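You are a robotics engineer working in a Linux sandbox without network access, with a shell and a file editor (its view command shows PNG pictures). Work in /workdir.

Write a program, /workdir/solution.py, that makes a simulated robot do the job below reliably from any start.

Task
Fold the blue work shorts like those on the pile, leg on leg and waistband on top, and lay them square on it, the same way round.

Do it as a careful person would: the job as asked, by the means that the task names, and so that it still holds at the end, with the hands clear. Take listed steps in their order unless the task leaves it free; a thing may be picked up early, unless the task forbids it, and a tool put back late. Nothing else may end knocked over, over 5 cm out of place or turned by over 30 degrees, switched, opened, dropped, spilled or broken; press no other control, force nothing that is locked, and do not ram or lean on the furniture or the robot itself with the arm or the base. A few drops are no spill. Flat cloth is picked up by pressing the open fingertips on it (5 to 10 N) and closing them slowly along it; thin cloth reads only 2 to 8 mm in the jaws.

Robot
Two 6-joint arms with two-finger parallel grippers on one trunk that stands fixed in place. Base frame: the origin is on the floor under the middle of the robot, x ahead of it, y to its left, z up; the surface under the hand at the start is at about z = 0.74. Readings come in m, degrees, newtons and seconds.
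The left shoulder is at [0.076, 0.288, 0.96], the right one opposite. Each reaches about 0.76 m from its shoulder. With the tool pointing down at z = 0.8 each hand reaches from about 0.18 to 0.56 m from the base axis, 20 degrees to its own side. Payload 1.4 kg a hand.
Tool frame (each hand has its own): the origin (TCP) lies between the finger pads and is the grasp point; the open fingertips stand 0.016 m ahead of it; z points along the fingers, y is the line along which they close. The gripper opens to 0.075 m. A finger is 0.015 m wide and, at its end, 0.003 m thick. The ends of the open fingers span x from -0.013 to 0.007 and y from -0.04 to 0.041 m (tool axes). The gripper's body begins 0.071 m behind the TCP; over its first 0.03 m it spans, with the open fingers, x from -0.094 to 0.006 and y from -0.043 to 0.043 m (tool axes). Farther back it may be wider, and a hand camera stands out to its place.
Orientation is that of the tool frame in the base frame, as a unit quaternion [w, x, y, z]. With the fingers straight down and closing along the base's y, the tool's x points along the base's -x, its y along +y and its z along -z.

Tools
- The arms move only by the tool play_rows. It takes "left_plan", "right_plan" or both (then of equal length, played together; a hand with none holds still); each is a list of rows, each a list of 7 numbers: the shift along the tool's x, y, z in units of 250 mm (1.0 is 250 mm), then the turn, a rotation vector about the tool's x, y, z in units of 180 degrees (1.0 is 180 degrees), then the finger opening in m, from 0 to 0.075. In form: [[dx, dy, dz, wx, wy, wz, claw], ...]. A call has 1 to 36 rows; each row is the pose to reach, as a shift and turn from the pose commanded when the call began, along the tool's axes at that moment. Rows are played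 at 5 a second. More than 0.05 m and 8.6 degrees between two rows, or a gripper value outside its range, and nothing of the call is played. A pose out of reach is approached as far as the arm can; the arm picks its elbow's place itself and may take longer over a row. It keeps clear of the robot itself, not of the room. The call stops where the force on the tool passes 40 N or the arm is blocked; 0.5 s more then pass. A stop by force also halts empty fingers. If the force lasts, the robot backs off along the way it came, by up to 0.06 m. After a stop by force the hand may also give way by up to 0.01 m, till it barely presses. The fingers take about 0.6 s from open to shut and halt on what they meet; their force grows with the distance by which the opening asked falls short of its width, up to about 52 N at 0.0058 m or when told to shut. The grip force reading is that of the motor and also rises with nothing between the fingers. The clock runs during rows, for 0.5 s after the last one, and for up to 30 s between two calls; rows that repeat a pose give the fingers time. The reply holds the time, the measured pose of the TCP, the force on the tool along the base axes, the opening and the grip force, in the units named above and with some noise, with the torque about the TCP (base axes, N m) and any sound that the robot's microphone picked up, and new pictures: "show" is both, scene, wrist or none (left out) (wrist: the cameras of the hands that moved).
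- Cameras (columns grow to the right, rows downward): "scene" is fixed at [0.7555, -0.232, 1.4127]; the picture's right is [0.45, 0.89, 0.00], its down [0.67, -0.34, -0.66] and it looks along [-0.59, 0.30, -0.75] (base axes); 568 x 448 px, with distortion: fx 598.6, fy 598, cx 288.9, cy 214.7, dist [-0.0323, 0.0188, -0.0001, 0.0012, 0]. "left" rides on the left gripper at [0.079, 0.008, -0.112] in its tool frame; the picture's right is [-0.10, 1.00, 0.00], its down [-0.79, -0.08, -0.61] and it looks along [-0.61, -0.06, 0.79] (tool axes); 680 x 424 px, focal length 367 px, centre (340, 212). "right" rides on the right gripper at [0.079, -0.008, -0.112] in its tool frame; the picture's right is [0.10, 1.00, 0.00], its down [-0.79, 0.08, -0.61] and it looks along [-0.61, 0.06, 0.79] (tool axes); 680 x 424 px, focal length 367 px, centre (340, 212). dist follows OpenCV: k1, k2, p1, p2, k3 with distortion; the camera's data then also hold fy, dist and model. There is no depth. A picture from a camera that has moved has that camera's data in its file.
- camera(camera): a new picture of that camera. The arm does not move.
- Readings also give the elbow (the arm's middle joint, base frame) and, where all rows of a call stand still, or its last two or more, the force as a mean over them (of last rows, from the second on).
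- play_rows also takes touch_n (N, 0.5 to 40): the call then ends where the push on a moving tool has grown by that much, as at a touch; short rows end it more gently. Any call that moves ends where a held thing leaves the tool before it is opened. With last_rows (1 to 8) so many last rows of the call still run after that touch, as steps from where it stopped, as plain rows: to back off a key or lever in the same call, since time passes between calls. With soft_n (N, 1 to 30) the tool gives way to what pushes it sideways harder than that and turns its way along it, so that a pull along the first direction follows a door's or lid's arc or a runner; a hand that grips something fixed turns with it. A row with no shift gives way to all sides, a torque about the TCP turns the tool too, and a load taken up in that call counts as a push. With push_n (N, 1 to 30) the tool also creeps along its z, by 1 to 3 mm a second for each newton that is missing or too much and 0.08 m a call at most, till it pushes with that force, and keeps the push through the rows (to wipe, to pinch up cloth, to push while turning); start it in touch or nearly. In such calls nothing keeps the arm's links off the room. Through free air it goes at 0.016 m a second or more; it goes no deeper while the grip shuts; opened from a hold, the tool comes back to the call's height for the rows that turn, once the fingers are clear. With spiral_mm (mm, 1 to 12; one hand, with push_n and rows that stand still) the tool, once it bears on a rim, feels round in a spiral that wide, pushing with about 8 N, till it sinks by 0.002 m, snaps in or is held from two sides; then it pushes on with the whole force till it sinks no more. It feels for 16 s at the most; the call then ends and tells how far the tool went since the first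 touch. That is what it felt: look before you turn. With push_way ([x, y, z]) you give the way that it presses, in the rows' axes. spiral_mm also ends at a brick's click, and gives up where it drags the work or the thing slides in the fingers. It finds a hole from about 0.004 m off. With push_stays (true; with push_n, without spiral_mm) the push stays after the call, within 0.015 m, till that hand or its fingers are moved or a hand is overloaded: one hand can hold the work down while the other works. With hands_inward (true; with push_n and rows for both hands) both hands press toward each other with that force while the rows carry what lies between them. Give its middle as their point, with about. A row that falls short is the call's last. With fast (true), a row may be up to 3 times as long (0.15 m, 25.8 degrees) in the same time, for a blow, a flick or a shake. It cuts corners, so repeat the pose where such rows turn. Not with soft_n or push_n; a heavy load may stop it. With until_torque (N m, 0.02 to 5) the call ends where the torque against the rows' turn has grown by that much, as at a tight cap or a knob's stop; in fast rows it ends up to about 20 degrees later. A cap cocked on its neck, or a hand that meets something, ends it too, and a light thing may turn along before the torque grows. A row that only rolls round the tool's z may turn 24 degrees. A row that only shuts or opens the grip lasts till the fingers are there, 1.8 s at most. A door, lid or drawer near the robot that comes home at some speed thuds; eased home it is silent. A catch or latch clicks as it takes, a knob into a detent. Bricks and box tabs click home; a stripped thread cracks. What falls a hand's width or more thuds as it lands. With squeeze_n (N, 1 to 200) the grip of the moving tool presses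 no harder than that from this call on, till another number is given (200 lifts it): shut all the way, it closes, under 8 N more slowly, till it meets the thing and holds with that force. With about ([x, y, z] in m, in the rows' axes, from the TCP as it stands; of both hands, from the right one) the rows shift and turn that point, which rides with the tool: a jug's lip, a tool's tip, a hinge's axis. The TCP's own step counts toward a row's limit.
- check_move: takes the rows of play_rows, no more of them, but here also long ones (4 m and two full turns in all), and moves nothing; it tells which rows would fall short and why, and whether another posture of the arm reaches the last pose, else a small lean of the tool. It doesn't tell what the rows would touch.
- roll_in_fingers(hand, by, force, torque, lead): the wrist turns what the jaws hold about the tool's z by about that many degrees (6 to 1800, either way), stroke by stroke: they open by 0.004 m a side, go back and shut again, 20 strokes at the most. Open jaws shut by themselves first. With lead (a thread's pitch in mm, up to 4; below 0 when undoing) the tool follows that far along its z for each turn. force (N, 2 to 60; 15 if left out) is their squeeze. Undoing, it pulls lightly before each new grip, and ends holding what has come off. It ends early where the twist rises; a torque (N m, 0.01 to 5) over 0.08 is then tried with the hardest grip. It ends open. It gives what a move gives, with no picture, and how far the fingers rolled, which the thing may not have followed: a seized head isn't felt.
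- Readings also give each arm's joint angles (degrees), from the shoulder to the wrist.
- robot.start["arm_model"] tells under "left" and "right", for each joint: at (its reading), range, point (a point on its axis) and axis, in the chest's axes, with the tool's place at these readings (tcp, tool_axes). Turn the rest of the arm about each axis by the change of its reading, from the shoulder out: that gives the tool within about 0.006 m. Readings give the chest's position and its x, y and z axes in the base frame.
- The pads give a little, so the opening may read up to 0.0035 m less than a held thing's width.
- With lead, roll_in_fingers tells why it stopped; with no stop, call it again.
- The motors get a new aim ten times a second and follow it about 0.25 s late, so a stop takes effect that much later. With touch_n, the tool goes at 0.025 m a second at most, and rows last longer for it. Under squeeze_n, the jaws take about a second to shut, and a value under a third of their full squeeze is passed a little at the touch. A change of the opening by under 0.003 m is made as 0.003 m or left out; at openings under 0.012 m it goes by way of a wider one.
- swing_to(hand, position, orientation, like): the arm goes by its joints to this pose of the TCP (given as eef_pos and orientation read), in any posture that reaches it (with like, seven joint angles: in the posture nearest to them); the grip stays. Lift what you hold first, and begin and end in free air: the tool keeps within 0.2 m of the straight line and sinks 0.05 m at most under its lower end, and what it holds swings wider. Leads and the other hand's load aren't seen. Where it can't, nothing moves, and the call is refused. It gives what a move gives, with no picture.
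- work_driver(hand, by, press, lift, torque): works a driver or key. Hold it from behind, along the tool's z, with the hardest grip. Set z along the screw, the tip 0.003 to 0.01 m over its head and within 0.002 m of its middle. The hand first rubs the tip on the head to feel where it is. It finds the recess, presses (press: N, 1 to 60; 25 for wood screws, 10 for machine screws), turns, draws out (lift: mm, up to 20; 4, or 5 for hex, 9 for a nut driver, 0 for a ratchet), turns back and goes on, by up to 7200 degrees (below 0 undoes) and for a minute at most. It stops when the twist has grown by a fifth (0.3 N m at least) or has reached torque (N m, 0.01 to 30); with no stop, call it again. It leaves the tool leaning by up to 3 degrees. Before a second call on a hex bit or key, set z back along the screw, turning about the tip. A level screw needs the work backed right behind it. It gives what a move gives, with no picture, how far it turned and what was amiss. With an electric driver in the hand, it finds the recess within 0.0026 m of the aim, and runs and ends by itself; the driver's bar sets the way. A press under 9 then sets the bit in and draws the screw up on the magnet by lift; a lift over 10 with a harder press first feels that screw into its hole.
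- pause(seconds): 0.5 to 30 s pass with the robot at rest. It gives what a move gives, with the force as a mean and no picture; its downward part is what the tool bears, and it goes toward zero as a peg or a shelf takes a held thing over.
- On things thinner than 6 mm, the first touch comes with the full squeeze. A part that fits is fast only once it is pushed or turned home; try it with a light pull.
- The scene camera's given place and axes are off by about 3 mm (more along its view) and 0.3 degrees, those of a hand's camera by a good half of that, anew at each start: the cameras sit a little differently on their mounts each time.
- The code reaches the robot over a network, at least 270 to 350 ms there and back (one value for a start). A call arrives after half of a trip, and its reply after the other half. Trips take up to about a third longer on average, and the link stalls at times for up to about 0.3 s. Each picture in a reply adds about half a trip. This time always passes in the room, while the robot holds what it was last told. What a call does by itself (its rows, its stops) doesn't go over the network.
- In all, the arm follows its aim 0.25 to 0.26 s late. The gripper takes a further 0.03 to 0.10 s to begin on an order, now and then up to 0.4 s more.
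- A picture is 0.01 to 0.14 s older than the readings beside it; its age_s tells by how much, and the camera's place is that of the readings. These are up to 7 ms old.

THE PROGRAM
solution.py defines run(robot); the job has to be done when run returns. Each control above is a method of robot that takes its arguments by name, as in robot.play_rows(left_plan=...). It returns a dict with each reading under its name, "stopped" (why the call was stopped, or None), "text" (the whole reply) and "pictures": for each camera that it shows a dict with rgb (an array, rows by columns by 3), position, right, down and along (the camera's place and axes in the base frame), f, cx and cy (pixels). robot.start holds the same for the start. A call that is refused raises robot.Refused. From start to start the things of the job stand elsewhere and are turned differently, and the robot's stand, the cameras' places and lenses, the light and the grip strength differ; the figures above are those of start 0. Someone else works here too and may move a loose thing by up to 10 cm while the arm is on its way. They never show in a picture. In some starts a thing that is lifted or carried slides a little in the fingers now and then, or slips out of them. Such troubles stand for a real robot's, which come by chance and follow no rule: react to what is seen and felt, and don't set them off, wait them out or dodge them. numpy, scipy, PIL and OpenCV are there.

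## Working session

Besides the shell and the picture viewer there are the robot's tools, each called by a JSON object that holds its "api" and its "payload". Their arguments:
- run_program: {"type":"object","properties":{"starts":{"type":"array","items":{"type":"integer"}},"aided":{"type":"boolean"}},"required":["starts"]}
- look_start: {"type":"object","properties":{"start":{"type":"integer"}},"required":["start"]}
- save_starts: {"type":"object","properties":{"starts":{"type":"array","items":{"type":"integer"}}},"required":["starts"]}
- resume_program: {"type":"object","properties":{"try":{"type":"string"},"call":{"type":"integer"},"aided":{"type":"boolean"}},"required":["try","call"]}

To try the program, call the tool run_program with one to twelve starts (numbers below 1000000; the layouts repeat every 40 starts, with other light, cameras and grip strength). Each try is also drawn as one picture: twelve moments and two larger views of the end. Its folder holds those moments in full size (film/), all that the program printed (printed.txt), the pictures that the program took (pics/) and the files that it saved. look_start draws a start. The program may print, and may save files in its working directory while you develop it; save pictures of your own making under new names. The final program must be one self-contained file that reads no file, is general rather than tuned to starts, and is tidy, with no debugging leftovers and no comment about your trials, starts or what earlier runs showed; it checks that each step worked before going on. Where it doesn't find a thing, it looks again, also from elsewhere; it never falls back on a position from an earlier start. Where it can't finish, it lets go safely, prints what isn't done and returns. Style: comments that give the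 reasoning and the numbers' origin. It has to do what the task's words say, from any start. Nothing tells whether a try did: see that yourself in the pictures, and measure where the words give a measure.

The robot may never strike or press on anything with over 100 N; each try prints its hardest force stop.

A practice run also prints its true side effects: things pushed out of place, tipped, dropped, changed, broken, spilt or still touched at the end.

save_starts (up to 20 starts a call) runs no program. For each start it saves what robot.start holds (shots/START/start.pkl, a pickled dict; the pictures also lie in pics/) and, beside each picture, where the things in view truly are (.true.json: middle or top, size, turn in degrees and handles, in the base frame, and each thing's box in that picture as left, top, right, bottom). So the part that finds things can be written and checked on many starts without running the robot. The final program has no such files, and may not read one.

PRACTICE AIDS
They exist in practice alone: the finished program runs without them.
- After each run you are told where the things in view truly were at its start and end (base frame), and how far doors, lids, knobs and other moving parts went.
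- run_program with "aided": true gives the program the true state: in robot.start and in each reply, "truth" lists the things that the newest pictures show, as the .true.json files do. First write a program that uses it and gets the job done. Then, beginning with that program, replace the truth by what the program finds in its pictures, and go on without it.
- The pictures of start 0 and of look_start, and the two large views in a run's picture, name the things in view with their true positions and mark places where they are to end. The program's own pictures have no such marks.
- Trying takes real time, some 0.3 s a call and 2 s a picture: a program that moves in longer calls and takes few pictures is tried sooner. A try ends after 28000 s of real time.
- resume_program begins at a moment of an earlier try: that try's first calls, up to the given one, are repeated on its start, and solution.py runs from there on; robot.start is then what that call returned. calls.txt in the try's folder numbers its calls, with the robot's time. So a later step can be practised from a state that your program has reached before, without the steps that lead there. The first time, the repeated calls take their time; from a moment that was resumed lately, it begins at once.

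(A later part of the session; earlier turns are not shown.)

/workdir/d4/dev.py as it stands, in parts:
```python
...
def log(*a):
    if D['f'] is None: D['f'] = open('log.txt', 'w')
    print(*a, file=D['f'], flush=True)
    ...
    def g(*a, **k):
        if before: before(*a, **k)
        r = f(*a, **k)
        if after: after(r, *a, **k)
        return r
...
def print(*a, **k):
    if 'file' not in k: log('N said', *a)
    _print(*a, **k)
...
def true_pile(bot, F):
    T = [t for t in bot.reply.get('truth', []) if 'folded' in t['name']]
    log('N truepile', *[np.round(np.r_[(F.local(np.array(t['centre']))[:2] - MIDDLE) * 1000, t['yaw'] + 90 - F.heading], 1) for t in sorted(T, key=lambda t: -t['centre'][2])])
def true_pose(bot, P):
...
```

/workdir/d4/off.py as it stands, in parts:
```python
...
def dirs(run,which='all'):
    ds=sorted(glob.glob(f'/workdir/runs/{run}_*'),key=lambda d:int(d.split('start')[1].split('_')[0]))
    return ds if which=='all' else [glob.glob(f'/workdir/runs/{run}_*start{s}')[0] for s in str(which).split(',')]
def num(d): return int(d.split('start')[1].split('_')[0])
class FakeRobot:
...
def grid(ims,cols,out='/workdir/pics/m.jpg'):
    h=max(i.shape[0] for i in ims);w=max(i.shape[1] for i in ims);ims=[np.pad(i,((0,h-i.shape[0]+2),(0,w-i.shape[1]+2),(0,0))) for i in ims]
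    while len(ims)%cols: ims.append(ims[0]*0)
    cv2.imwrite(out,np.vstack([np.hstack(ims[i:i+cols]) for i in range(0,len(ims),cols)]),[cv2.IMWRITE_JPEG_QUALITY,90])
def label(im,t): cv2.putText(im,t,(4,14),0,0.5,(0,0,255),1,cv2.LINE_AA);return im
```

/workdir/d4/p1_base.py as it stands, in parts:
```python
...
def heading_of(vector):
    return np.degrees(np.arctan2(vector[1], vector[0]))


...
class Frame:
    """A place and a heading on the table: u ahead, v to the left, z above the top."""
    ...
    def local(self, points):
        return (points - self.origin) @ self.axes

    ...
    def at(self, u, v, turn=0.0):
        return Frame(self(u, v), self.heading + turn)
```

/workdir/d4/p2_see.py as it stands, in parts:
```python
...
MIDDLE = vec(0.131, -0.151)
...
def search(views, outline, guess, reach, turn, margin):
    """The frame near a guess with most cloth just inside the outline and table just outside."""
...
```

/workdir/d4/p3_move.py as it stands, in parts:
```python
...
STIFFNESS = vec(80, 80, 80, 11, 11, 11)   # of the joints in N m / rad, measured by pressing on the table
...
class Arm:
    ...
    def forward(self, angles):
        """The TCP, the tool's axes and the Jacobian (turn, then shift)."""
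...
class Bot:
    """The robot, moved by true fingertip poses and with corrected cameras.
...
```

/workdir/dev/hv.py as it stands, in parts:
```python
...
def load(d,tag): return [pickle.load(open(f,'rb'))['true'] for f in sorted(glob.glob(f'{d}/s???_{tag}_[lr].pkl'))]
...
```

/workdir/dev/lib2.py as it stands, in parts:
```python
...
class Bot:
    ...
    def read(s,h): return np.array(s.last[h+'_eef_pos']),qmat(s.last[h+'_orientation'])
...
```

View /workdir/pics/m.jpg

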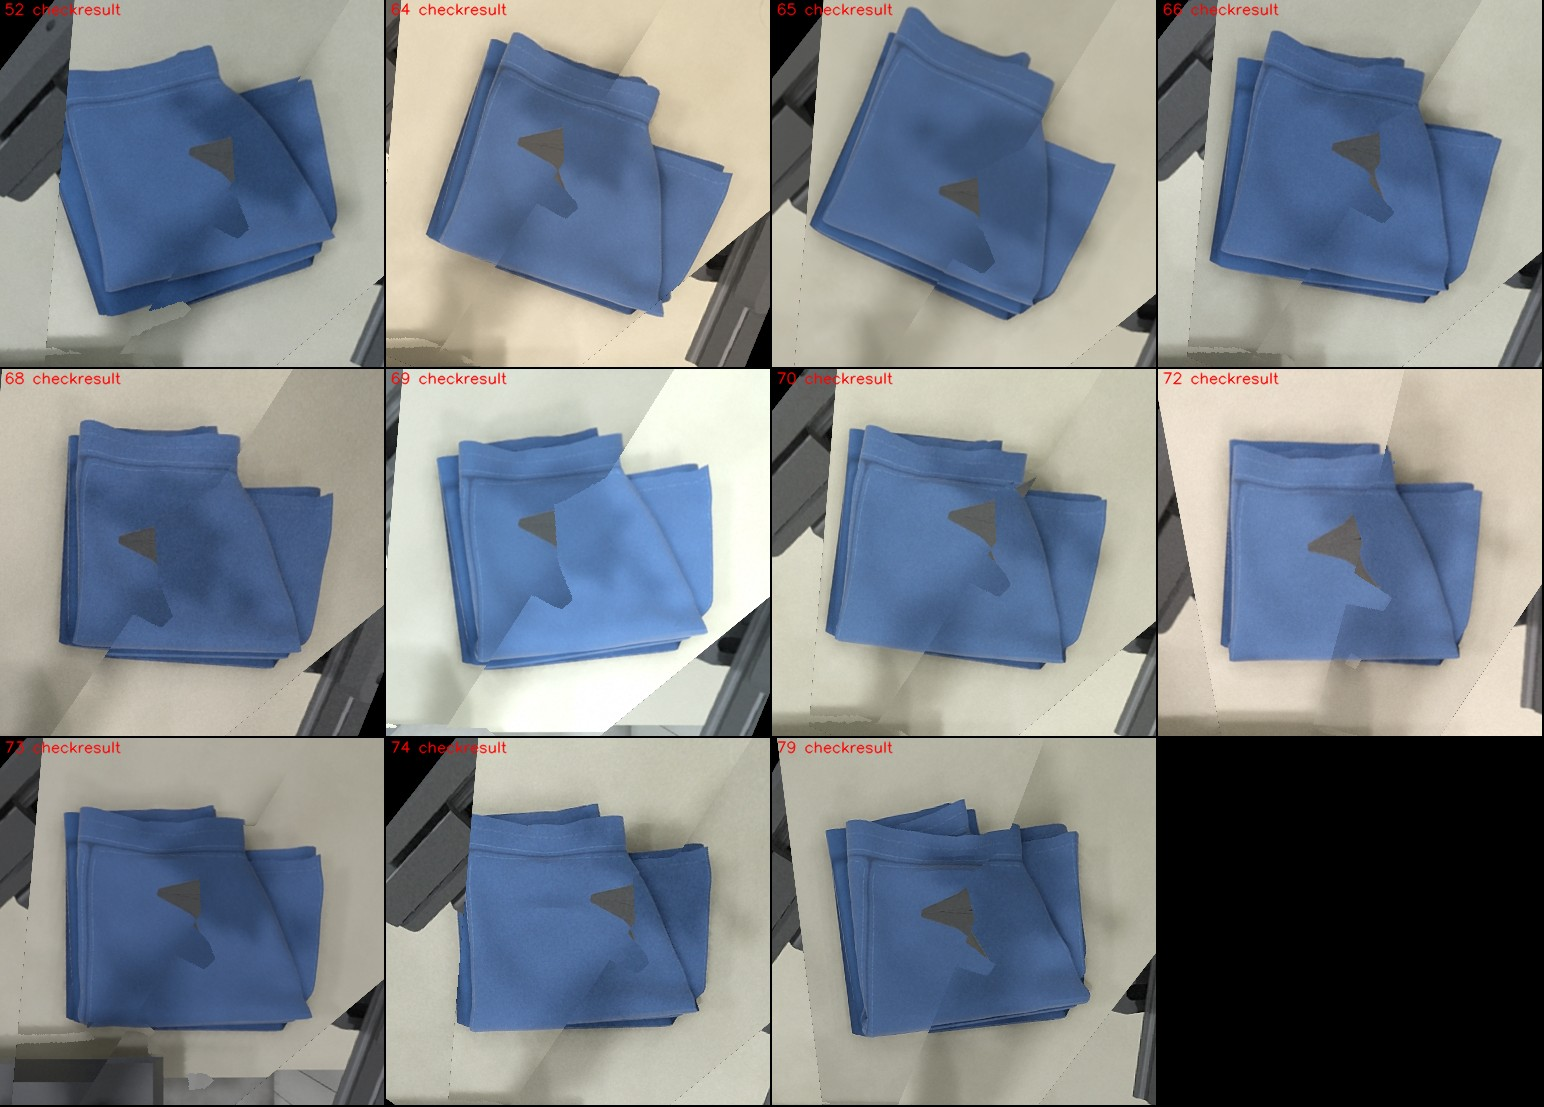

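```bash
cd /workdir/d4; cat > t11.py <<'E'
from off import *
import re
f=lambda x:'('+' '.join(f'{v:.0f}' for v in x)+')'
for d in dirs(sys.argv[1],sys.argv[2]):
    L=open(d+'/log.txt').read().split('\n')
    if not any(l.startswith('N end') for l in L): continue
    l=[l for l in L if l.startswith('N end')][-1].split('(')[1].split(')')[0].split();P=Frame((float(l[0])/1000,float(l[1])/1000),float(l[2]))
    i0=max(i for i,l in enumerate(L) if l.startswith('N start'));print(num(d),[l for l in L if 'variant' in l][0][10:],L[i0][8:],[l[11:].split('HR')[0] for l in L if l.startswith('N top')])
    for i in range(i0,len(L)):
        if '] pull_onto_pile' in L[i] and ('carry' in L[i] or '/pinch' in L[i] and 'N gap' in L[i+2]+L[i+1]):
            p,e=re.findall(r'\|r \[([-\d ]+)\] e\[([-\d ]+)\]',L[i])[0];p=P.local(np.array(p.split(),float)/1000)*1000
            T=np.array([list(map(float,m.split())) for m in re.findall(r'\(([-\d ]+)\)',L[i+1])])
            o=''
            if len(T): T=P.local(T/1000)*1000;o=' '.join(n+f(t) for n,t in zip(['HR','HL','WL','WR','N'],T))+f' aHR {heading_of(T[0]-p):.0f} aN {heading_of(T[4]-p):.0f}'
            print('    ',f(p),'e',e,re.search(r'g[\d.]+',L[i][30:]).group(),o)
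E
python3 t11.py 019 52,66,73,74,65,72,79
```

```text
52 g [220.  90.] 21.2 (-6 -275 7) (181 -315 2) (267 -0 14) (4 10 14) ['[ 14 -21  -5  26] true [ 18 -23  -8] ']
     (207 116 30) e -1 6 -2 g7.0 HR(364 85 2) HL(361 102 20) WL(415 229 3) WR(403 217 22) N(377 400 25) aHR -11 aN 59
     (203 111 81) e -3 0 -4 g7.0 HR(344 63 2) HL(346 81 19) WL(403 209 3) WR(391 197 21) N(362 380 25) aHR -19 aN 59
     (263 -91 80) e -10 7 -5 g7.0 HR(403 -75 1) HL(399 -60 19) WL(406 82 3) WR(400 66 21) N(306 228 24) aHR 7 aN 82
     (124 -195 77) e -1 10 -3 g7.0 HR(260 -246 1) HL(269 -241 26) WL(332 -130 1) WR(323 -142 16) N(341 45 18) aHR -21 aN 48
     (33 -265 53) e  7 13 3 g7.0 HR(174 -329 15) HL(174 -329 43) WL(261 -225 19) WR(247 -236 44) N(285 -53 54) aHR -24 aN 40
66 g [219.  65.] 26.4 (4 -273 18) (197 -306 2) (267 11 17) (3 8 13) ['[ 14 -18  -3  22] true [ 16 -15  -5] ']
     (201 90 28) e  0 6 -4 g6.3 HR(377 91 2) HL(367 98 20) WL(406 241 2) WR(395 219 23) N(348 392 28) aHR 1 aN 64
     (199 85 80) e -4 1 -5 g6.3 HR(361 68 2) HL(355 74 18) WL(395 219 2) WR(385 196 23) N(337 369 29) aHR -6 aN 64
     (262 -91 82) e -8 9 -3 g6.3 HR(416 -49 2) HL(410 -49 17) WL(405 108 2) WR(403 84 22) N(299 232 28) aHR 15 aN 84
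     (124 -196 75) e  3 8 -5 g6.3 HR(291 -223 2) HL(291 -230 35) WL(351 -102 1) WR(342 -123 19) N(346 59 22) aHR -9 aN 49
     (34 -265 54) e 13 8 4 g6.3 HR(211 -312 28) HL(198 -315 49) WL(291 -194 31) WR(269 -214 47) N(295 -36 58) aHR -15 aN 41
73 g [217.  75.] 24.0 (-2 -279 7) (200 -309 3) (259 8 17) (1 -2 8) ['[ 3 -6  2  4] true [ 5 -7  0] ']
     (201 98 29) e  0 4 -3 g6.7 HR(377 90 3) HL(362 107 25) WL(394 245 9) WR(387 206 13) N(350 383 28) aHR -3 aN 62
     (198 94 80) e -3 0 -5 g6.7 HR(359 67 4) HL(345 81 21) WL(379 225 9) WR(374 185 14) N(333 363 28) aHR -10 aN 63
     (263 -94 81) e -7 6 -4 g6.7 HR(417 -47 2) HL(404 -40 19) WL(377 111 9) WR(389 72 13) N(278 217 28) aHR 17 aN 87
     (121 -199 78) e  0 6 -2 g6.7 HR(298 -215 4) HL(291 -214 42) WL(326 -82 7) WR(318 -119 21) N(313 60 26) aHR -5 aN 53
     (28 -266 53) e 6 9 3 g6.7 HR(215 -303 34) HL(195 -301 55) WL(264 -175 41) WR(244 -214 43) N(261 -33 58) aHR -11 aN 45
74 g [213.  68.] 23.3 (4 -280 11) (202 -315 3) (262 2 15) (5 3 7) ['[ 4 -9  3  6] true [  0 -11   1] ']
     (196 92 25) e -1 4 -7 g7.1 HR(380 81 3) HL(370 96 26) WL(404 237 10) WR(390 209 29) N(350 387 28) aHR -3 aN 62
     (194 88 76) e -3 0 -9 g7.1 HR(364 60 2) HL(356 72 20) WL(392 220 10) WR(378 193 28) N(334 368 28) aHR -9 aN 64
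     (263 -92 78) e -7 7 -7 g7.1 HR(428 -41 2) HL(420 -37 18) WL(390 117 10) WR(390 87 28) N(276 228 28) aHR 17 aN 88
     (120 -197 74) e -1 8 -6 g7.1 HR(304 -213 2) HL(302 -219 34) WL(341 -82 7) WR(332 -107 35) N(319 74 23) aHR -5 aN 54
     (29 -266 50) e  6 10 0 g7.1 HR(225 -303 32) HL(211 -303 52) WL(280 -172 40) WR(255 -199 55) N(267 -17 60) aHR -11 aN 46
65 e [220.  78.] 36.2 (-4 -274 16) (188 -311 3) (259 10 17) (-4 4 11) ['[15 -9  0 15] true [12 -8 -1] ']
     (198 99 25) e  1 6 -7 g7.0 HR(372 138 2) HL(359 147 25) WL(369 304 5) WR(366 273 18) N(277 434 30) aHR 13 aN 77
     (197 95 78) e -2 4 -7 g7.0 HR(360 111 2) HL(351 120 22) WL(362 282 5) WR(360 252 17) N(270 412 30) aHR 6 aN 77
     (264 -101 83) e -2 11 -2 g7.0 HR(411 -39 2) HL(402 -34 22) WL(376 131 5) WR(382 100 18) N(254 232 30) aHR 23 aN 92
     (122 -200 77) e  4 8 -3 g7.0 HR(289 -220 2) HL(295 -219 28) WL(346 -74 1) WR(333 -107 12) N(317 79 26) aHR -7 aN 55
     (32 -267 53) e 13 4 3 g7.0 HR(207 -314 29) HL(202 -310 51) WL(293 -170 32) WR(268 -206 41) N(279 -24 63) aHR -15 aN 45
72 e [197.  74.] 28.7 (-3 -274 18) (202 -308 2) (250 7 18) (-4 8 16) ['[-5 -1  2 10] true [-6  2  2] ']
     (181 95 25) e  1 3 -7 g7.7 HR(358 105 2) HL(344 108 18) WL(359 259 10) WR(335 231 48) N(292 403 29) aHR 3 aN 70
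     (179 90 76) e -1 -1 -9 g7.7 HR(342 81 2) HL(331 86 18) WL(348 240 10) WR(327 211 48) N(279 382 29) aHR -3 aN 71
     (266 -106 76) e -4 5 -9 g7.7 HR(410 -28 2) HL(401 -33 17) WL(353 116 8) WR(350 84 45) N(232 215 29) aHR 28 aN 96
     (124 -203 74) e  3 6 -6 g7.7 HR(300 -207 2) HL(295 -215 34) WL(323 -76 11) WR(316 -101 59) N(293 74 28) aHR -1 aN 59
     (27 -268 50) e 5 6 0 g7.7 HR(216 -298 32) HL(199 -304 49) WL(259 -171 39) WR(231 -195 71) N(245 -19 61) aHR -9 aN 49
79 g [193.  68.] 19.6 (7 -270 30) (228 -299 3) (256 0 8) (-0 -1 20) ['[6 2 3 9] true [ 7 -5  0] ']
     (180 93 26) e  1 5 -6 g6.4 HR(379 87 3) HL(358 100 22) WL(393 243 8) WR(358 168 20) N(347 352 28) aHR -2 aN 57
     (179 90 77) e  0 1 -8 g6.4 HR(363 67 3) HL(345 80 18) WL(379 224 8) WR(347 149 18) N(331 332 28) aHR -7 aN 58
     (264 -90 79) e -8 9 -6 g6.4 HR(438 -20 2) HL(421 -18 17) WL(384 130 8) WR(391 50 18) N(290 203 28) aHR 22 aN 85
     (125 -194 75) e  1 11 -5 g6.4 HR(324 -202 2) HL(309 -203 37) WL(346 -66 3) WR(316 -136 38) N(322 48 34) aHR -2 aN 51
     (30 -266 50) e  6 10 0 g6.4 HR(242 -290 24) HL(216 -292 52) WL(283 -161 39) WR(232 -228 52) N(264 -48 59) aHR -7 aN 43
```

```bash
cd /workdir; ls dev d2 2>/dev/null | tr '\n' ' '; grep -l -i "resum" dev/*.py d2/*.py 2>/dev/null; ls runs | grep -v "^0[0-9][0-9]_start[0-9]*$" | head -20; tail -8 runs/019_start52/calls.txt; grep "^\[" runs/019_start52/log.txt | tail -12 | cut -c1-120
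```

```text
d2: dev.py dry.py lg.sh mk.sh off.py ov.py p1_base.py p2_see.py p3_move.py p4_steps.py sm.py sym.py t1.py t2.py t3.py t4.py t5.py t6.py t7.py t8.py t9.py vis.py x1.py  dev: a1.py a2.py a3.py a4.py a5.py a6.py consts.txt crop.py e1.py e2.py e3.py e4.py e5.py e6.py e7.py e8.py e9.py h1.py h2.py hv.py kin.py lg.sh lib0.py lib1.py lib2.py mk.sh mont.py outline.npy outline2.npy ov.py pattern.txt piles.txt q1.py q2.py q3.py util.py views.pkl vis.py 55 172.5 s play_rows
56 174.9 s play_rows
57 177.2 s play_rows
58 179.2 s play_rows
59 181.6 s play_rows
60 184.4 s play_rows
61 189.8 s play_rows
62 192.1 s play_rows
[164.1|837] pull_onto_pile/pinch |r [ 410 -186 809] e[1 3 2] F[1 0 0] g61.1 q[ 9 26 110 39 85 63]
[166.7|858] pull_onto_pile/pinch |r [ 406 -191 745] e[-2 -2 -2] F[ 0 0 10] g61.1 q[ 8 35 114 27 85 63]
[169.3|901] pull_onto_pile/pinch |r [ 401 -193 746] e[15 15 4] F[ 2 3 10] g7.9 q[ 6 33 120 20 81 61]
[171.1|929] pull_onto_pile/pinch |r [ 386 -202 770] e[-1 6 -2] F[ 1 1 -2] g7.0 q[ 6 28 120 28 83 60]
[172.5|944] pull_onto_pile/carry |r [ 384 -208 821] e[-3 0 -4] F[1 1 1] g7.0 q[ 0 12 134 15 72 54]
[174.9|975] pull_onto_pile/carry |r [ 510 -377 820] e[-10 7 -5] F[-4 3 -1] g7.0 q[-23 44 83 44 64 31]
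[177.2|1009] pull_onto_pile/carry |r [ 416 -523 817] e[-1 10 -3] F[-1 5 0] g7.0 q[-47 40 91 44 61 20]
[179.2|1032] pull_onto_pile/carry |r [ 355 -620 793] e[ 7 13 3] F[-2 6 -1] g7.0 q[-56 51 73 57 73 15]
[181.6|1049] pull_onto_pile |r [ 307 -647 865] e[ 1 2 -5] F[ 0 2 -1] g35.1 q[-63 45 66 71 75 10]
[184.4|1052] check_result/look_down |r [ 382 -428 1019] e[ 1 -3 -2] F[2 0 1] g0.0 q[-40 17 80 86 67 68]
[189.8|1057] check_result/look_down |r [ 296 -530 1018] e[ 0 0 -3] F[-2 1 -1] g0.0 q[-27 13 84 86 113 -55]
[192.1|1060] finish/let_go |l [299 361 950] e[-1 1 0] F[1 0 0] g0.0 q[ -6 -5 111 70 87 -74] |r [ 301 -362 948] e[ 1 -2 -
```

```bash
cd /workdir/d4; cat > t12.py <<'E'
from off import *
import re
f=lambda x:'('+' '.join(f'{v:.0f}' for v in x)+')'
def T(l): return np.array([list(map(float,m.split())) for m in re.findall(r'\(([-\d ]+)\)',l[l.index('HR'):] if 'HR' in l else l)])
for run in sys.argv[1].split(','):
  for d in dirs(run):
    L=open(d+'/log.txt').read().split('\n');g=lambda t:([l for l in L if l.startswith('N '+t+' ')] or [''])[-1]
    if 'HR' not in g('end'): continue
    p=np.array(g('truepile').split('[')[1].split(']')[0].split(),float);Q=Frame(MIDDLE+p[:2]/1000,p[2]).at(*-MIDDLE)
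    loc=lambda c:Q.local(np.c_[c[:,:2]/1000,c[:,2]*0])[:,:2]*1000
    c=loc(T(g('c1')));s=loc(T(g('end')));M=np.array([(0,0),(0,-279),(194,-302),(262,0)]);C=np.array([c[np.argmin(np.linalg.norm(c-m,axis=1))] for m in M])
    a,b=M-M.mean(0),C-C.mean(0);h=np.degrees(np.arctan2((a[:,0]*b[:,1]-a[:,1]*b[:,0]).sum(),(a*b).sum()))
    print(run,num(d),g('variant')[10:16],f'h {h:.1f}',*[f(x) for x in C-M],'N',f(s[4]-(262,0)),f'near {heading_of(C[0]-C[1])-90:.0f} left {heading_of(C[3]-C[0]):.0f} right {heading_of(C[2]-C[1])+6.8:.0f}')
E
python3 t12.py 016,017,018,019
```

```text
016 8 a h 0.2 (-12 -2) (-8 0) (-11 6) (-15 -10) N (-18 -21) near 1 left -2 right 2
016 18 c h -0.1 (-5 5) (-2 4) (-7 10) (-2 2) N (-6 -7) near 1 left -1 right 2
017 0 ac h 8.0 (-12 8) (-11 7) (56 120) (-8 -2) N (-10 -4) near 0 left -2 right 26
017 8 ce h 12.9 (-35 -3) (-5 7) (29 128) (-40 24) N (-43 6) near 6 left 6 right 30
017 10 dc h 10.2 (-19 3) (-5 7) (42 123) (-23 10) N (-27 2) near 3 left 2 right 28
017 15 ad h 7.9 (9 6) (6 12) (76 124) (12 -2) N (10 -5) near -1 left -2 right 25
017 17 ba h -2.2 (12 -4) (-2 -3) (13 -10) (10 -26) N (6 -39) near -3 left -5 right -1
017 18 dg h -0.4 (3 2) (3 5) (8 -0) (-2 -11) N (-4 -17) near -0 left -3 right -1
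017 19 cf h 10.1 (-8 -10) (5 -1) (52 111) (-5 9) N (-11 -12) near 3 left 4 right 27
017 21 cb h 2.6 (-5 4) (3 5) (16 9) (-12 9) N (-15 -0) near 2 left 1 right 2
017 22 cf h 8.0 (-4 1) (0 3) (49 110) (-5 0) N (-11 -16) near 1 left -0 right 26
017 23 bb h 2.7 (-19 -4) (-4 2) (5 7) (-15 4) N (-17 -2) near 3 left 2 right 2
017 24 cd h 9.4 (-19 -2) (-7 5) (47 116) (-13 4) N (-16 -3) near 3 left 1 right 26
017 25 be h 16.3 (-43 -7) (2 2) (40 139) (-44 34) N (-45 21) near 9 left 9 right 33
018 0 a 4 h 4.1 (-22 3) (-0 5) (14 20) (-16 10) N (-20 1) near 4 left 2 right 5
018 8 b 12 h 3.7 (-17 -4) (-8 -8) (13 5) (-26 1) N (-30 -15) near 2 left 1 right 4
018 10 b 8 h 3.0 (-18 -4) (-6 -2) (7 -2) (-22 4) N (-25 -5) near 2 left 2 right 0
018 15 d 4 h 2.1 (-5 2) (7 8) (7 13) (-4 10) N (-5 8) near 3 left 2 right 2
018 18 d 4 h 6.5 (-28 -1) (1 3) (15 25) (-28 21) N (-30 14) near 6 left 5 right 7
018 19 c 8 h 10.8 (-32 -7) (7 -6) (26 32) (-48 38) N (-48 21) near 8 left 10 right 11
018 21 d 4 h 4.8 (-18 -2) (0 -1) (16 16) (-21 12) N (-24 4) near 4 left 3 right 5
018 22 c 8 h 9.8 (-35 -1) (8 7) (21 32) (-44 40) N (-43 17) near 9 left 9 right 7
018 23 a 12 h 5.0 (-26 -6) (0 -5) (9 7) (-24 11) N (-27 3) near 5 left 4 right 4
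018 24 b 4 h 2.5 (-17 -0) (-0 -1) (3 7) (-13 5) N (-17 -2) near 3 left 1 right 2
018 25 a 8 h 7.3 (-31 -11) (6 -8) (13 12) (-27 21) N (-29 8) near 8 left 7 right 6
019 52 g h -7.7 (35 -6) (2 -4) (-1 -27) (38 -48) N (36 -50) near -7 left -9 right -7
019 64 g h -2.3 (4 -3) (-6 1) (-2 -11) (4 -18) N (2 -23) near -2 left -3 right -3
019 65 e h -1.5 (11 -4) (9 -2) (9 -12) (19 -11) N (13 -24) near -0 left -1 right -3
019 66 g h -4.5 (22 -3) (5 -2) (8 -17) (29 -32) N (24 -43) near -3 left -6 right -4
019 68 f h -1.1 (7 0) (-2 5) (11 -5) (9 -7) N (5 -16) near -2 left -2 right -2
019 69 e h -2.2 (11 -3) (-5 -2) (12 -11) (8 -23) N (4 -40) near -3 left -4 right -2
019 70 e h -0.5 (1 -3) (-5 -3) (10 -9) (-4 -16) N (-8 -32) near -1 left -3 right -1
019 72 e h 2.5 (-14 -1) (-7 3) (15 6) (-19 -4) N (-22 -18) near 1 left -1 right 2
019 73 g h -0.3 (9 -3) (-3 -5) (16 -2) (-0 -16) N (-7 -35) near -2 left -3 right 1
019 74 g h 0.7 (-3 -9) (-3 -9) (11 -9) (-6 -16) N (-10 -27) near 0 left -2 right 0
019 79 g h 0.5 (3 -6) (-5 3) (30 6) (-1 -23) N (-12 -56) near -2 left -4 right 2
```

```bash
cd /workdir/d4; cat > t13.py <<'E'
from off import *
import re
for run in sys.argv[1].split(','):
  for d in dirs(run):
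    b=Bot(FakeRobot(num(d)));arm=b.arms['left'];R=[];prev=None
    for l in open(d+'/log.txt'):
        if l[0]!='[': continue
        for p,e,q in re.findall(r'\|l \[([-\d ]+)\] e\[([-\d ]+)\] F\S*.*? q\[([-\d ]+)\]',l):
            p=np.array(p.split(),float);e=np.array(e.split(),float);q=np.radians(np.array(q.split(),float));J=arm.forward(q)[2];who=l.split()[1]
            if p[2]>790 and np.abs(e).max()<40 and prev is not None:
                A=-1000*J[3:,1:4]*J[5,1:4]/STIFFNESS[1:4];F=-1000*J[3:,:4]*np.sign(q-prev)[:4]
                R.append((who,A,F,e,p))
            prev=q
    k=[i for i,r in enumerate(R) if r[0].startswith('unroll_band') and 'look' not in r[0] or 'plough' in r[0]][:2]
    tr=[r for r in R[:k[0]] if 'carry' not in r[0]]
    o=f'{num(d):3d} obs {R[k[0]][3][2]:4.0f}{R[k[1]][3][2]:4.0f}'
    A=np.vstack([r[1] for r in tr]);F=np.vstack([r[2] for r in tr]);y=np.concatenate([r[3] for r in tr])
    for name,M,pr in (('common',lambda A,F:A.sum(1)[:,None],[0.1]),('joint',lambda A,F:A,[0.1,0.1,2]),('j+f',lambda A,F:np.c_[A,F],[0.1,0.1,2,100,100,100,100])):
        X=M(A,F);x=np.linalg.solve(X.T@X+np.diag(np.square(pr)),X.T@y)
        o+=f' | {name} '+' '.join(f'{v:.1f}' for v in x[:3])+' '+' '.join(f'{v*1000:.1f}' for v in x[3:])+f' res {np.std(y-X@x):.1f} pred '+' '.join(f'{(M(R[i][1],R[i][2])@x)[2]:.0f}' for i in k)
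    print(o,'| carry',[r[3][2] for r in R if r[0]=='fold_band/carry'])
E
python3 t13.py 018,019 | sed 's/np.float64//g'; grep -h "fold_band" /workdir/runs/019_start{79,64}/log.txt | grep "^\[" | cut -c1-110
```

```text
  0 obs   -5 -11 | common 1.0  res 2.3 pred -3 -6 | joint 2.4 -0.9 -0.5  res 1.9 pred -4 -9 | j+f 2.4 -0.7 -0.9 4.6 4.9 2.4 0.7 res 1.2 pred -5 -6 | carry [(-9.0)]
  8 obs   -3  -5 | common 0.5  res 2.4 pred -1 -3 | joint 0.7 -0.2 0.7  res 2.4 pred -1 -3 | j+f 0.6 0.2 0.3 4.0 6.6 4.3 1.5 res 1.8 pred -3 -1 | carry [(-6.0)]
 10 obs   -5  -9 | common 0.7  res 3.0 pred -2 -4 | joint 2.4 -2.3 -0.5  res 2.6 pred -2 -6 | j+f 2.4 -2.2 -0.9 4.8 7.2 5.3 4.2 res 2.0 pred -4 -4 | carry [(-9.0)]
 15 obs   -1  -3 | common 0.4  res 2.1 pred -1 -3 | joint 0.6 0.3 0.2  res 2.1 pred -1 -3 | j+f 0.8 0.2 -0.2 3.2 3.9 3.0 4.4 res 1.7 pred -2 -2 | carry [(-4.0)]
 17 obs   -3  -3 | common 0.3  res 1.9 pred -1 -2 | joint 0.6 -0.0 0.1  res 1.9 pred -1 -3 | j+f 0.5 0.5 -0.3 4.1 5.6 5.5 0.8 res 1.2 pred -2 -1 | carry [(-4.0)]
 18 obs   -1  -4 | common 0.3  res 2.0 pred -1 -2 | joint 0.8 -0.0 -0.3  res 1.9 pred -1 -3 | j+f 0.5 0.3 -0.7 1.5 6.0 4.2 3.9 res 1.5 pred -2 0 | carry [(-2.0)]
 19 obs   -7  -9 | common 0.9  res 2.6 pred -3 -6 | joint 1.9 -1.0 0.3  res 2.5 pred -3 -7 | j+f 2.1 -0.9 -0.4 2.9 7.2 5.3 3.5 res 1.8 pred -5 -5 | carry [(-10.0)]
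 21 obs    0  -6 | common 0.6  res 2.3 pred -2 -4 | joint 1.2 -0.1 0.0  res 2.3 pred -2 -5 | j+f 1.1 -0.1 -0.4 3.2 7.7 3.8 3.0 res 1.6 pred -4 -1 | carry [(-3.0)]
 22 obs   -2  -5 | common 0.4  res 1.9 pred -1 -3 | joint 0.9 -0.2 -0.0  res 1.9 pred -1 -3 | j+f 0.8 -0.2 -0.3 2.2 4.3 2.8 2.9 res 1.6 pred -2 -1 | carry [(-4.0)]
 23 obs   -3  -5 | common 0.4  res 2.0 pred -1 -2 | joint 0.6 0.3 -0.0  res 1.9 pred -1 -3 | j+f 0.5 0.6 -0.4 2.4 4.8 5.0 2.6 res 1.5 pred -2 -1 | carry [(-4.0)]
 24 obs   -4  -6 | common 0.6  res 2.4 pred -2 -4 | joint 1.0 -0.0 0.3  res 2.4 pred -2 -4 | j+f 0.8 0.4 -0.1 3.9 6.4 5.1 1.8 res 1.8 pred -3 -2 | carry [(-4.0)]
 25 obs   -1  -6 | common 0.5  res 2.1 pred -1 -3 | joint 0.8 -0.1 0.2  res 2.1 pred -1 -3 | j+f 0.7 0.3 -0.2 3.8 6.7 4.7 0.9 res 1.4 pred -3 -1 | carry [(-5.0)]
 52 obs   -1  -4 | common 0.5  res 2.1 pred -2 -3 | joint 1.3 -0.6 -0.3  res 1.9 pred -2 -4 | j+f 1.2 -0.2 -0.5 3.1 4.6 3.6 3.9 res 1.4 pred -3 -3 | carry [(-5.0)]
 59 obs   -7 -12 | common 1.0  res 2.5 pred -3 -6 | joint 2.2 -1.4 0.4  res 2.3 pred -3 -8 | j+f 2.0 -0.9 -0.2 3.4 7.9 4.0 1.4 res 1.6 pred -5 -3 | carry [(-8.0)]
 64 obs   -1  -3 | common 0.4  res 1.8 pred -1 -2 | joint 0.8 -0.4 0.2  res 1.8 pred -1 -3 | j+f 0.7 0.0 -0.2 3.4 5.7 4.3 1.1 res 1.2 pred -2 -1 | carry [(-4.0)]
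 65 obs   -2  -4 | common 0.5  res 2.3 pred -2 -3 | joint 1.2 -0.5 0.1  res 2.2 pred -2 -4 | j+f 1.0 -0.4 -0.3 3.1 5.6 3.2 4.3 res 1.7 pred -3 -1 | carry [(-4.0)]
 66 obs   -1  -6 | common 0.6  res 2.4 pred -2 -4 | joint 1.5 -0.9 0.1  res 2.3 pred -2 -5 | j+f 1.3 -0.1 -0.4 5.2 5.6 6.3 1.5 res 1.6 pred -2 -4 | carry [(-2.0)]
 68 obs    1  -5 | common 0.6  res 2.3 pred -2 -4 | joint 1.2 -0.4 0.3  res 2.2 pred -2 -5 | j+f 1.0 0.3 -0.3 2.3 7.6 5.8 1.1 res 1.6 pred -3 -2 | carry [(-6.0)]
 69 obs   -4  -7 | common 0.4  res 2.4 pred -1 -3 | joint 0.8 -0.0 0.1  res 2.4 pred -1 -3 | j+f 0.6 0.6 -0.5 3.4 7.8 5.8 3.1 res 1.5 pred -3 -0 | carry [(-5.0)]
 70 obs   -3  -6 | common 0.4  res 1.9 pred -1 -3 | joint 0.5 0.7 -0.1  res 1.8 pred -2 -3 | j+f 0.4 1.0 -0.4 2.6 4.0 4.3 3.1 res 1.4 pred -2 -2 | carry [(-7.0)]
 72 obs   -5 -16 | common 0.9  res 2.6 pred -3 -6 | joint 2.4 -1.3 -0.3  res 2.4 pred -3 -8 | j+f 2.3 -1.1 -0.6 3.3 4.6 4.0 2.7 res 2.0 pred -4 -6 | carry [(-8.0)]
 73 obs   -1  -6 | common 0.5  res 2.0 pred -1 -3 | joint 0.7 0.1 0.2  res 2.0 pred -1 -3 | j+f 0.5 0.8 -0.2 4.7 5.6 5.6 0.7 res 1.3 pred -2 -2 | carry [(-2.0)]
 74 obs   -6 -10 | common 0.8  res 2.2 pred -3 -6 | joint 2.0 -1.3 0.1  res 2.0 pred -3 -7 | j+f 1.9 -0.8 -0.4 4.2 7.3 4.5 2.9 res 1.2 pred -5 -4 | carry [(-6.0)]
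 79 obs   -7 -18 | common 1.1  res 3.2 pred -3 -6 | joint 2.4 -1.0 -0.0  res 3.0 pred -3 -9 | j+f 2.3 -1.1 -0.5 4.7 6.0 5.3 6.8 res 2.4 pred -4 -6 | carry [(-10.0)]
[92.4|470] fold_band/glide |l [507 38 809] e[-2 1 -1] F[-7 5 -1] g50.2 q[30 64 43 64 90 0]
[96.3|494] fold_band/glide |l [556 37 797] e[ -3 1 -15] F[-3 1 -1] g50.2 q[27 66 41 54 89 -3]
[99.0|497] fold_band/look_from_both_sides |l [408 232 945] e[ 4 -4 -7] F[ 0 -1 0] g0.0 q[ 16 23 81 78 90 -62] 
[102.7|501] fold_band |r [ 385 -180 994] e[ 2 3 -4] F[-2 1 -1] g0.0 q[ 20 5 91 62 86 -12]
[105.1|504] fold_band/pinch |l [296 69 801] e[ 1 0 -3] F[ 3 -2 -1] g69.4 q[ 49 29 107 46 90 -44]
[108.2|523] fold_band/pinch |l [295 70 744] e[-1 1 0] F[-3 1 20] g69.4 q[ 49 37 111 35 90 -43]
[111.5|566] fold_band/pinch |l [317 71 745] e[-13 3 1] F[-4 -1 22] g10.2 q[ 45 41 103 42 89 -47]
[114.0|601] fold_band/pinch |l [328 69 774] e[ -3 1 -10] F[-1 0 -2] g9.6 q[ 45 37 102 45 90 -47]
[116.6|632] fold_band/carry |l [253 89 930] e[ 3 -1 -10] F[ 2 -2 -2] g9.6 q[ 52 11 101 71 90 -40]
[118.0|647] fold_band |r [ 385 -181 994] e[ 3 3 -4] F[0 0 1] g0.0 q[ 20 5 91 62 86 -12]
[122.3|700] fold_band/carry |l [547 101 765] e[-6 1 -5] F[-7 3 1] g9.6 q[ 27 68 46 62 94 -66]
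[124.6|730] fold_band |l [563 102 830] e[ -1 2 -10] F[ 6 -4 0] g34.6 q[ 27 65 37 70 95 -66]
[93.5|484] fold_band/glide |l [506 42 813] e[1 0 3] F[ 5 -3 0] g50.3 q[30 60 48 59 92 4]
[97.4|511] fold_band/glide |l [560 45 807] e[-2 -1 -4] F[-2 1 -1] g50.3 q[27 63 43 51 91 1]
[100.2|516] fold_band/look_from_both_sides |l [406 235 951] e[ 1 -2 -1] F[ 1 -1 1] g0.0 q[ 17 21 81 76 91 -59]
[103.5|519] fold_band |r [ 394 -188 997] e[ 0 0 -1] F[3 1 2] g0.0 q[ 18 7 89 64 88 -13]
[105.8|522] fold_band/pinch |l [293 62 806] e[ 1 -1 2] F[ 2 -2 1] g69.6 q[ 51 28 106 44 91 -37]
[108.9|536] fold_band/pinch |l [291 60 742] e[ 0 -3 -2] F[ 0 1 13] g69.6 q[ 51 36 110 32 90 -37]
[111.6|573] fold_band/pinch |l [301 66 741] e[-25 3 -3] F[-3 0 16] g7.4 q[ 47 40 104 38 88 -39]
[114.0|608] fold_band/pinch |l [321 65 779] e[-5 2 -5] F[ 0 0 -1] g7.0 q[ 47 35 101 43 91 -40]
[116.7|631] fold_band/carry |l [250 81 936] e[ 0 -1 -4] F[ 2 -2 0] g7.0 q[ 54 11 98 70 91 -33]
[118.0|643] fold_band |r [ 394 -188 997] e[ 0 0 -1] F[1 1 0] g0.0 q[ 18 7 89 64 88 -13]
[122.0|684] fold_band/carry |l [523 104 772] e[-5 -1 2] F[-3 3 -1] g7.0 q[ 28 66 45 65 92 -59]
[124.2|707] fold_band |l [538 106 835] e[ 0 1 -5] F[-3 1 0] g35.2 q[ 28 59 45 66 96 -60]
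```

```bash
cd /workdir/d4; cat > t14.py <<'E'
from off import *
for i,d in enumerate(dirs(sys.argv[1])):
    fs=sorted(glob.glob(d+'/s???_checkresult_r.pkl'))
    if not fs: continue
    T=pickle.load(open(fs[-1],'rb'))['read']['truth']
    if i==0: print(json.dumps(T)[:2500])
    t=[t for t in T if 'own_corners' in t][0];print(num(d),{k:v for k,v in t.items() if k not in('name','corners','own_corners','neck','box','centre','boxes')})
E
python3 t14.py 019
```

```text
[{"name": "blue work shorts", "centre": [0.399, -0.488, 0.781], "corners": [[0.314, -0.651, 0.788], [0.51, -0.632, 0.781], [0.519, -0.331, 0.785], [0.255, -0.378, 0.782]], "top_z": 0.802, "own_corners": [[0.509, -0.631, 0.754], [0.51, -0.632, 0.781], [0.554, -0.503, 0.758], [0.547, -0.518, 0.782]], "lies_open": 0.3, "neck": [0.518, -0.334, 0.795]}, {"name": "folded blue shorts", "centre": [0.393, -0.484, 0.764], "size": [0.317, 0.278, 0.016], "yaw": -71.0, "tilt": 0, "foot_top_z": [0.756, 0.772]}, {"name": "folded blue shorts", "centre": [0.37, -0.479, 0.748], "size": [0.317, 0.278, 0.016], "yaw": -74.0, "tilt": 0, "foot_top_z": [0.737, 0.758]}]
52 {'top_z': 0.802, 'lies_open': 0.3}
64 {'top_z': 0.803, 'lies_open': 0.31}
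65 {'top_z': 0.803, 'lies_open': 0.31}
66 {'top_z': 0.802, 'lies_open': 0.31}
68 {'top_z': 0.802, 'lies_open': 0.31}
69 {'top_z': 0.804, 'lies_open': 0.3}
70 {'top_z': 0.807, 'lies_open': 0.3}
72 {'top_z': 0.817, 'lies_open': 0.3}
73 {'top_z': 0.804, 'lies_open': 0.3}
74 {'top_z': 0.805, 'lies_open': 0.3}
79 {'top_z': 0.807, 'lies_open': 0.29}
```

```bash
cd /workdir/d4; cat > t15.py <<'E'
from off import *
import re
S={'l':[],'r':[]}
for run in sys.argv[1].split(','):
  for d in dirs(run):
    R={'l':[],'r':[]}
    for l in open(d+'/log.txt'):
        if l[0]!='[': continue
        for h,p,e in re.findall(r'\|([lr]) \[([-\d ]+)\] e\[([-\d ]+)\]',l):
            p=np.array(p.split(),float);e=np.array(e.split(),float);who=l.split()[1]
            if p[2]>790 and np.abs(e).max()<40: R[h].append((who,np.hypot(p[0]-60,p[1]-(300 if h=='l' else -300))**2/1e6,-e[2]))
    L=R['l'];k=[i for i,r in enumerate(L) if r[0].startswith('unroll_band') and 'look' not in r[0] or 'plough' in r[0]][:2]
    fitS=lambda tr:sum(r[1]*r[2] for r in tr)/sum(r[1]**2 for r in tr)
    ok=lambda r:'carry' not in r[0]
    s0=fitS([r for r in L if r[0]=='survey']);s=fitS([r for r in L[:k[0]] if ok(r)]);sr=fitS([r for r in R['r'] if ok(r)]);S['l'].append(s);S['r'].append(sr)
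    print(f'{num(d):3d} s_survey {s0:.0f} s {s:.0f} obs {L[k[0]][2]:3.0f}{L[k[1]][2]:3.0f} pred {s*L[k[0]][1]:.1f} {s*L[k[1]][1]:.1f}   right {sr:.0f}')
print(np.median(S['l']),np.median(S['r']))
E
python3 t15.py 018,019
```

```text
  0 s_survey 0 s 23 obs   5 11 pred 3.9 8.4   right 2
  8 s_survey -12 s 8 obs   3  5 pred 1.4 3.1   right 3
 10 s_survey -7 s 16 obs   5  9 pred 2.8 6.1   right 3
 15 s_survey -7 s 8 obs   1  3 pred 1.3 2.8   right 6
 17 s_survey -9 s 6 obs   3  3 pred 1.1 2.5   right 8
 18 s_survey -14 s 7 obs   1  4 pred 1.2 2.6   right 6
 19 s_survey -10 s 18 obs   7  9 pred 3.4 7.2   right 8
 21 s_survey -7 s 12 obs  -0  6 pred 2.2 4.7   right 4
 22 s_survey -8 s 9 obs   2  5 pred 1.5 3.4   right 9
 23 s_survey -4 s 8 obs   3  5 pred 1.2 2.7   right 6
 24 s_survey -19 s 11 obs   4  6 pred 1.9 4.2   right 5
 25 s_survey -15 s 9 obs   1  6 pred 1.4 3.1   right 9
 52 s_survey -7 s 12 obs   1  4 pred 2.0 4.3   right 11
 59 s_survey -7 s 21 obs   7 12 pred 3.6 7.8   right 0
 64 s_survey -13 s 7 obs   1  3 pred 1.2 2.7   right 8
 65 s_survey -11 s 11 obs   2  4 pred 1.8 4.0   right 4
 66 s_survey 1 s 13 obs   1  6 pred 2.0 4.6   right 2
 68 s_survey -4 s 13 obs  -1  5 pred 2.1 4.5   right 9
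 69 s_survey -5 s 9 obs   4  7 pred 1.4 3.1   right 6
 70 s_survey -9 s 8 obs   3  6 pred 1.4 3.0   right 5
 72 s_survey -8 s 20 obs   5 16 pred 3.4 7.4   right 19
 73 s_survey -10 s 8 obs   1  6 pred 1.4 3.2   right 6
 74 s_survey -5 s 18 obs   6 10 pred 3.3 7.1   right 17
 79 s_survey -1 s 22 obs   7 18 pred 3.8 8.3   right 17
11.287239834708174 6.183169384678703
```

```bash
cd /workdir/runs; grep -A14 "N start" 019_start79/log.txt | grep -v "^     T" | head -9 | cut -c1-130;  grep -A14 "N start" 018_start17/log.txt | grep -v "^     T" | head -7 | cut -c1-130; grep -A14 "N start" 019_start74/log.txt | grep -v "^     T" | head -7 | cut -c1-130; cd ../d4; cat > t16.py <<'E'
from off import *
ims=[]
for run,s in (('019',79),('018',17),('019',74),('019',52)):
    d=dirs(run,s)[0];f=sorted(glob.glob(d+'/s???_pullontopile_r.pkl'))[0];ims.append(label(np.ascontiguousarray(pickle.load(open(f,'rb'))['rgb'][:,:,::-1]),str(s)))
grid(ims,2)
E
python3 t16.py
```

```text
N start [209.  72.] 22.6 (2 -279 16) (211 -307 2) (251 10 14) (-0 2 22)
[179.7|914] pull_onto_pile/pinch |r [ 473 -158 806] e[ 2 6 -1] F[2 0 1] g61.1 q[13 36 92 40 86 65]
N conflict pinch PAIR_WITHOUT_BAND 0.0
[182.4|930] pull_onto_pile/pinch |r [ 465 -164 740] e[-5 0 -8] F[-2 0 10] g61.1 q[13 44 96 30 86 65]
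[185.1|961] pull_onto_pile/pinch |r [ 453 -172 739] e[ 8 8 -3] F[2 1 9] g6.4 q[ 12 40 105 22 85 64]
[187.0|983] pull_onto_pile/pinch |r [ 445 -175 765] e[ 0 5 -7] F[-1 1 -1] g3.5 q[ 11 35 105 27 85 64]
N said Trouble while laying it on the pile: the pinch holds only 3.5 mm of cloth.
[189.7|1001] finish/let_go |r [ 443 -175 853] e[-2 4 -7] F[ 0 0 -1] g39.4 q[11 26 97 46 85 64]
[195.3|1007] finish/let_go |l [299 360 949] e[-1 0 -1] F[ 1 -1 0] g0.0 q[ -7 -3 111 73 88 -73] |r [ 304 -358 948] e[ 4 2 -2] F[0 0
N start [-73. 189.] 65.6 (2 -283 2) (204 -317 3) (270 -2 12) (18 7 19)
N tilt 10
[168.6|1078] pull_onto_pile/pinch |r [ 381 -264 809] e[3 2 2] F[-1 1 2] g61.2 q[ 0 24 111 38 81 17]
N conflict pinch BODY 0.0
[171.3|1093] pull_onto_pile/pinch |r [ 375 -269 742] e[-4 -3 -5] F[0 0 7] g61.2 q[ -1 33 116 26 82 17]
[173.9|1124] pull_onto_pile/pinch |r [ 370 -284 740] e[ 1 10 -2] F[2 2 8] g8.3 q[ -5 33 117 24 79 13]
[175.8|1145] pull_onto_pile/pinch |r [ 365 -288 768] e[-4 6 -4] F[-1 2 -1] g4.3 q[ -5 28 117 30 80 13]
N start [213.  68.] 23.3 (4 -280 11) (202 -315 3) (262 2 15) (5 3 7)
[170.6|835] pull_onto_pile/pinch |r [ 487 -207 805] e[-1 2 -2] F[1 0 0] g60.9 q[ 6 37 91 39 86 67]
N conflict pinch PAIR_WITHOUT_BAND 0.0
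[173.3|851] pull_onto_pile/pinch |r [ 479 -211 737] e[ -8 -2 -10] F[-1 1 7] g60.9 q[ 6 45 95 29 87 67]
[176.0|888] pull_onto_pile/pinch |r [ 475 -213 743] e[14 9 1] F[2 3 9] g7.8 q[ 5 40 103 21 85 67]
[177.9|911] pull_onto_pile/pinch |r [ 459 -218 765] e[-1 4 -7] F[ 0 0 -4] g7.1 q[ 5 36 103 28 86 66]
N gap 7.1
```

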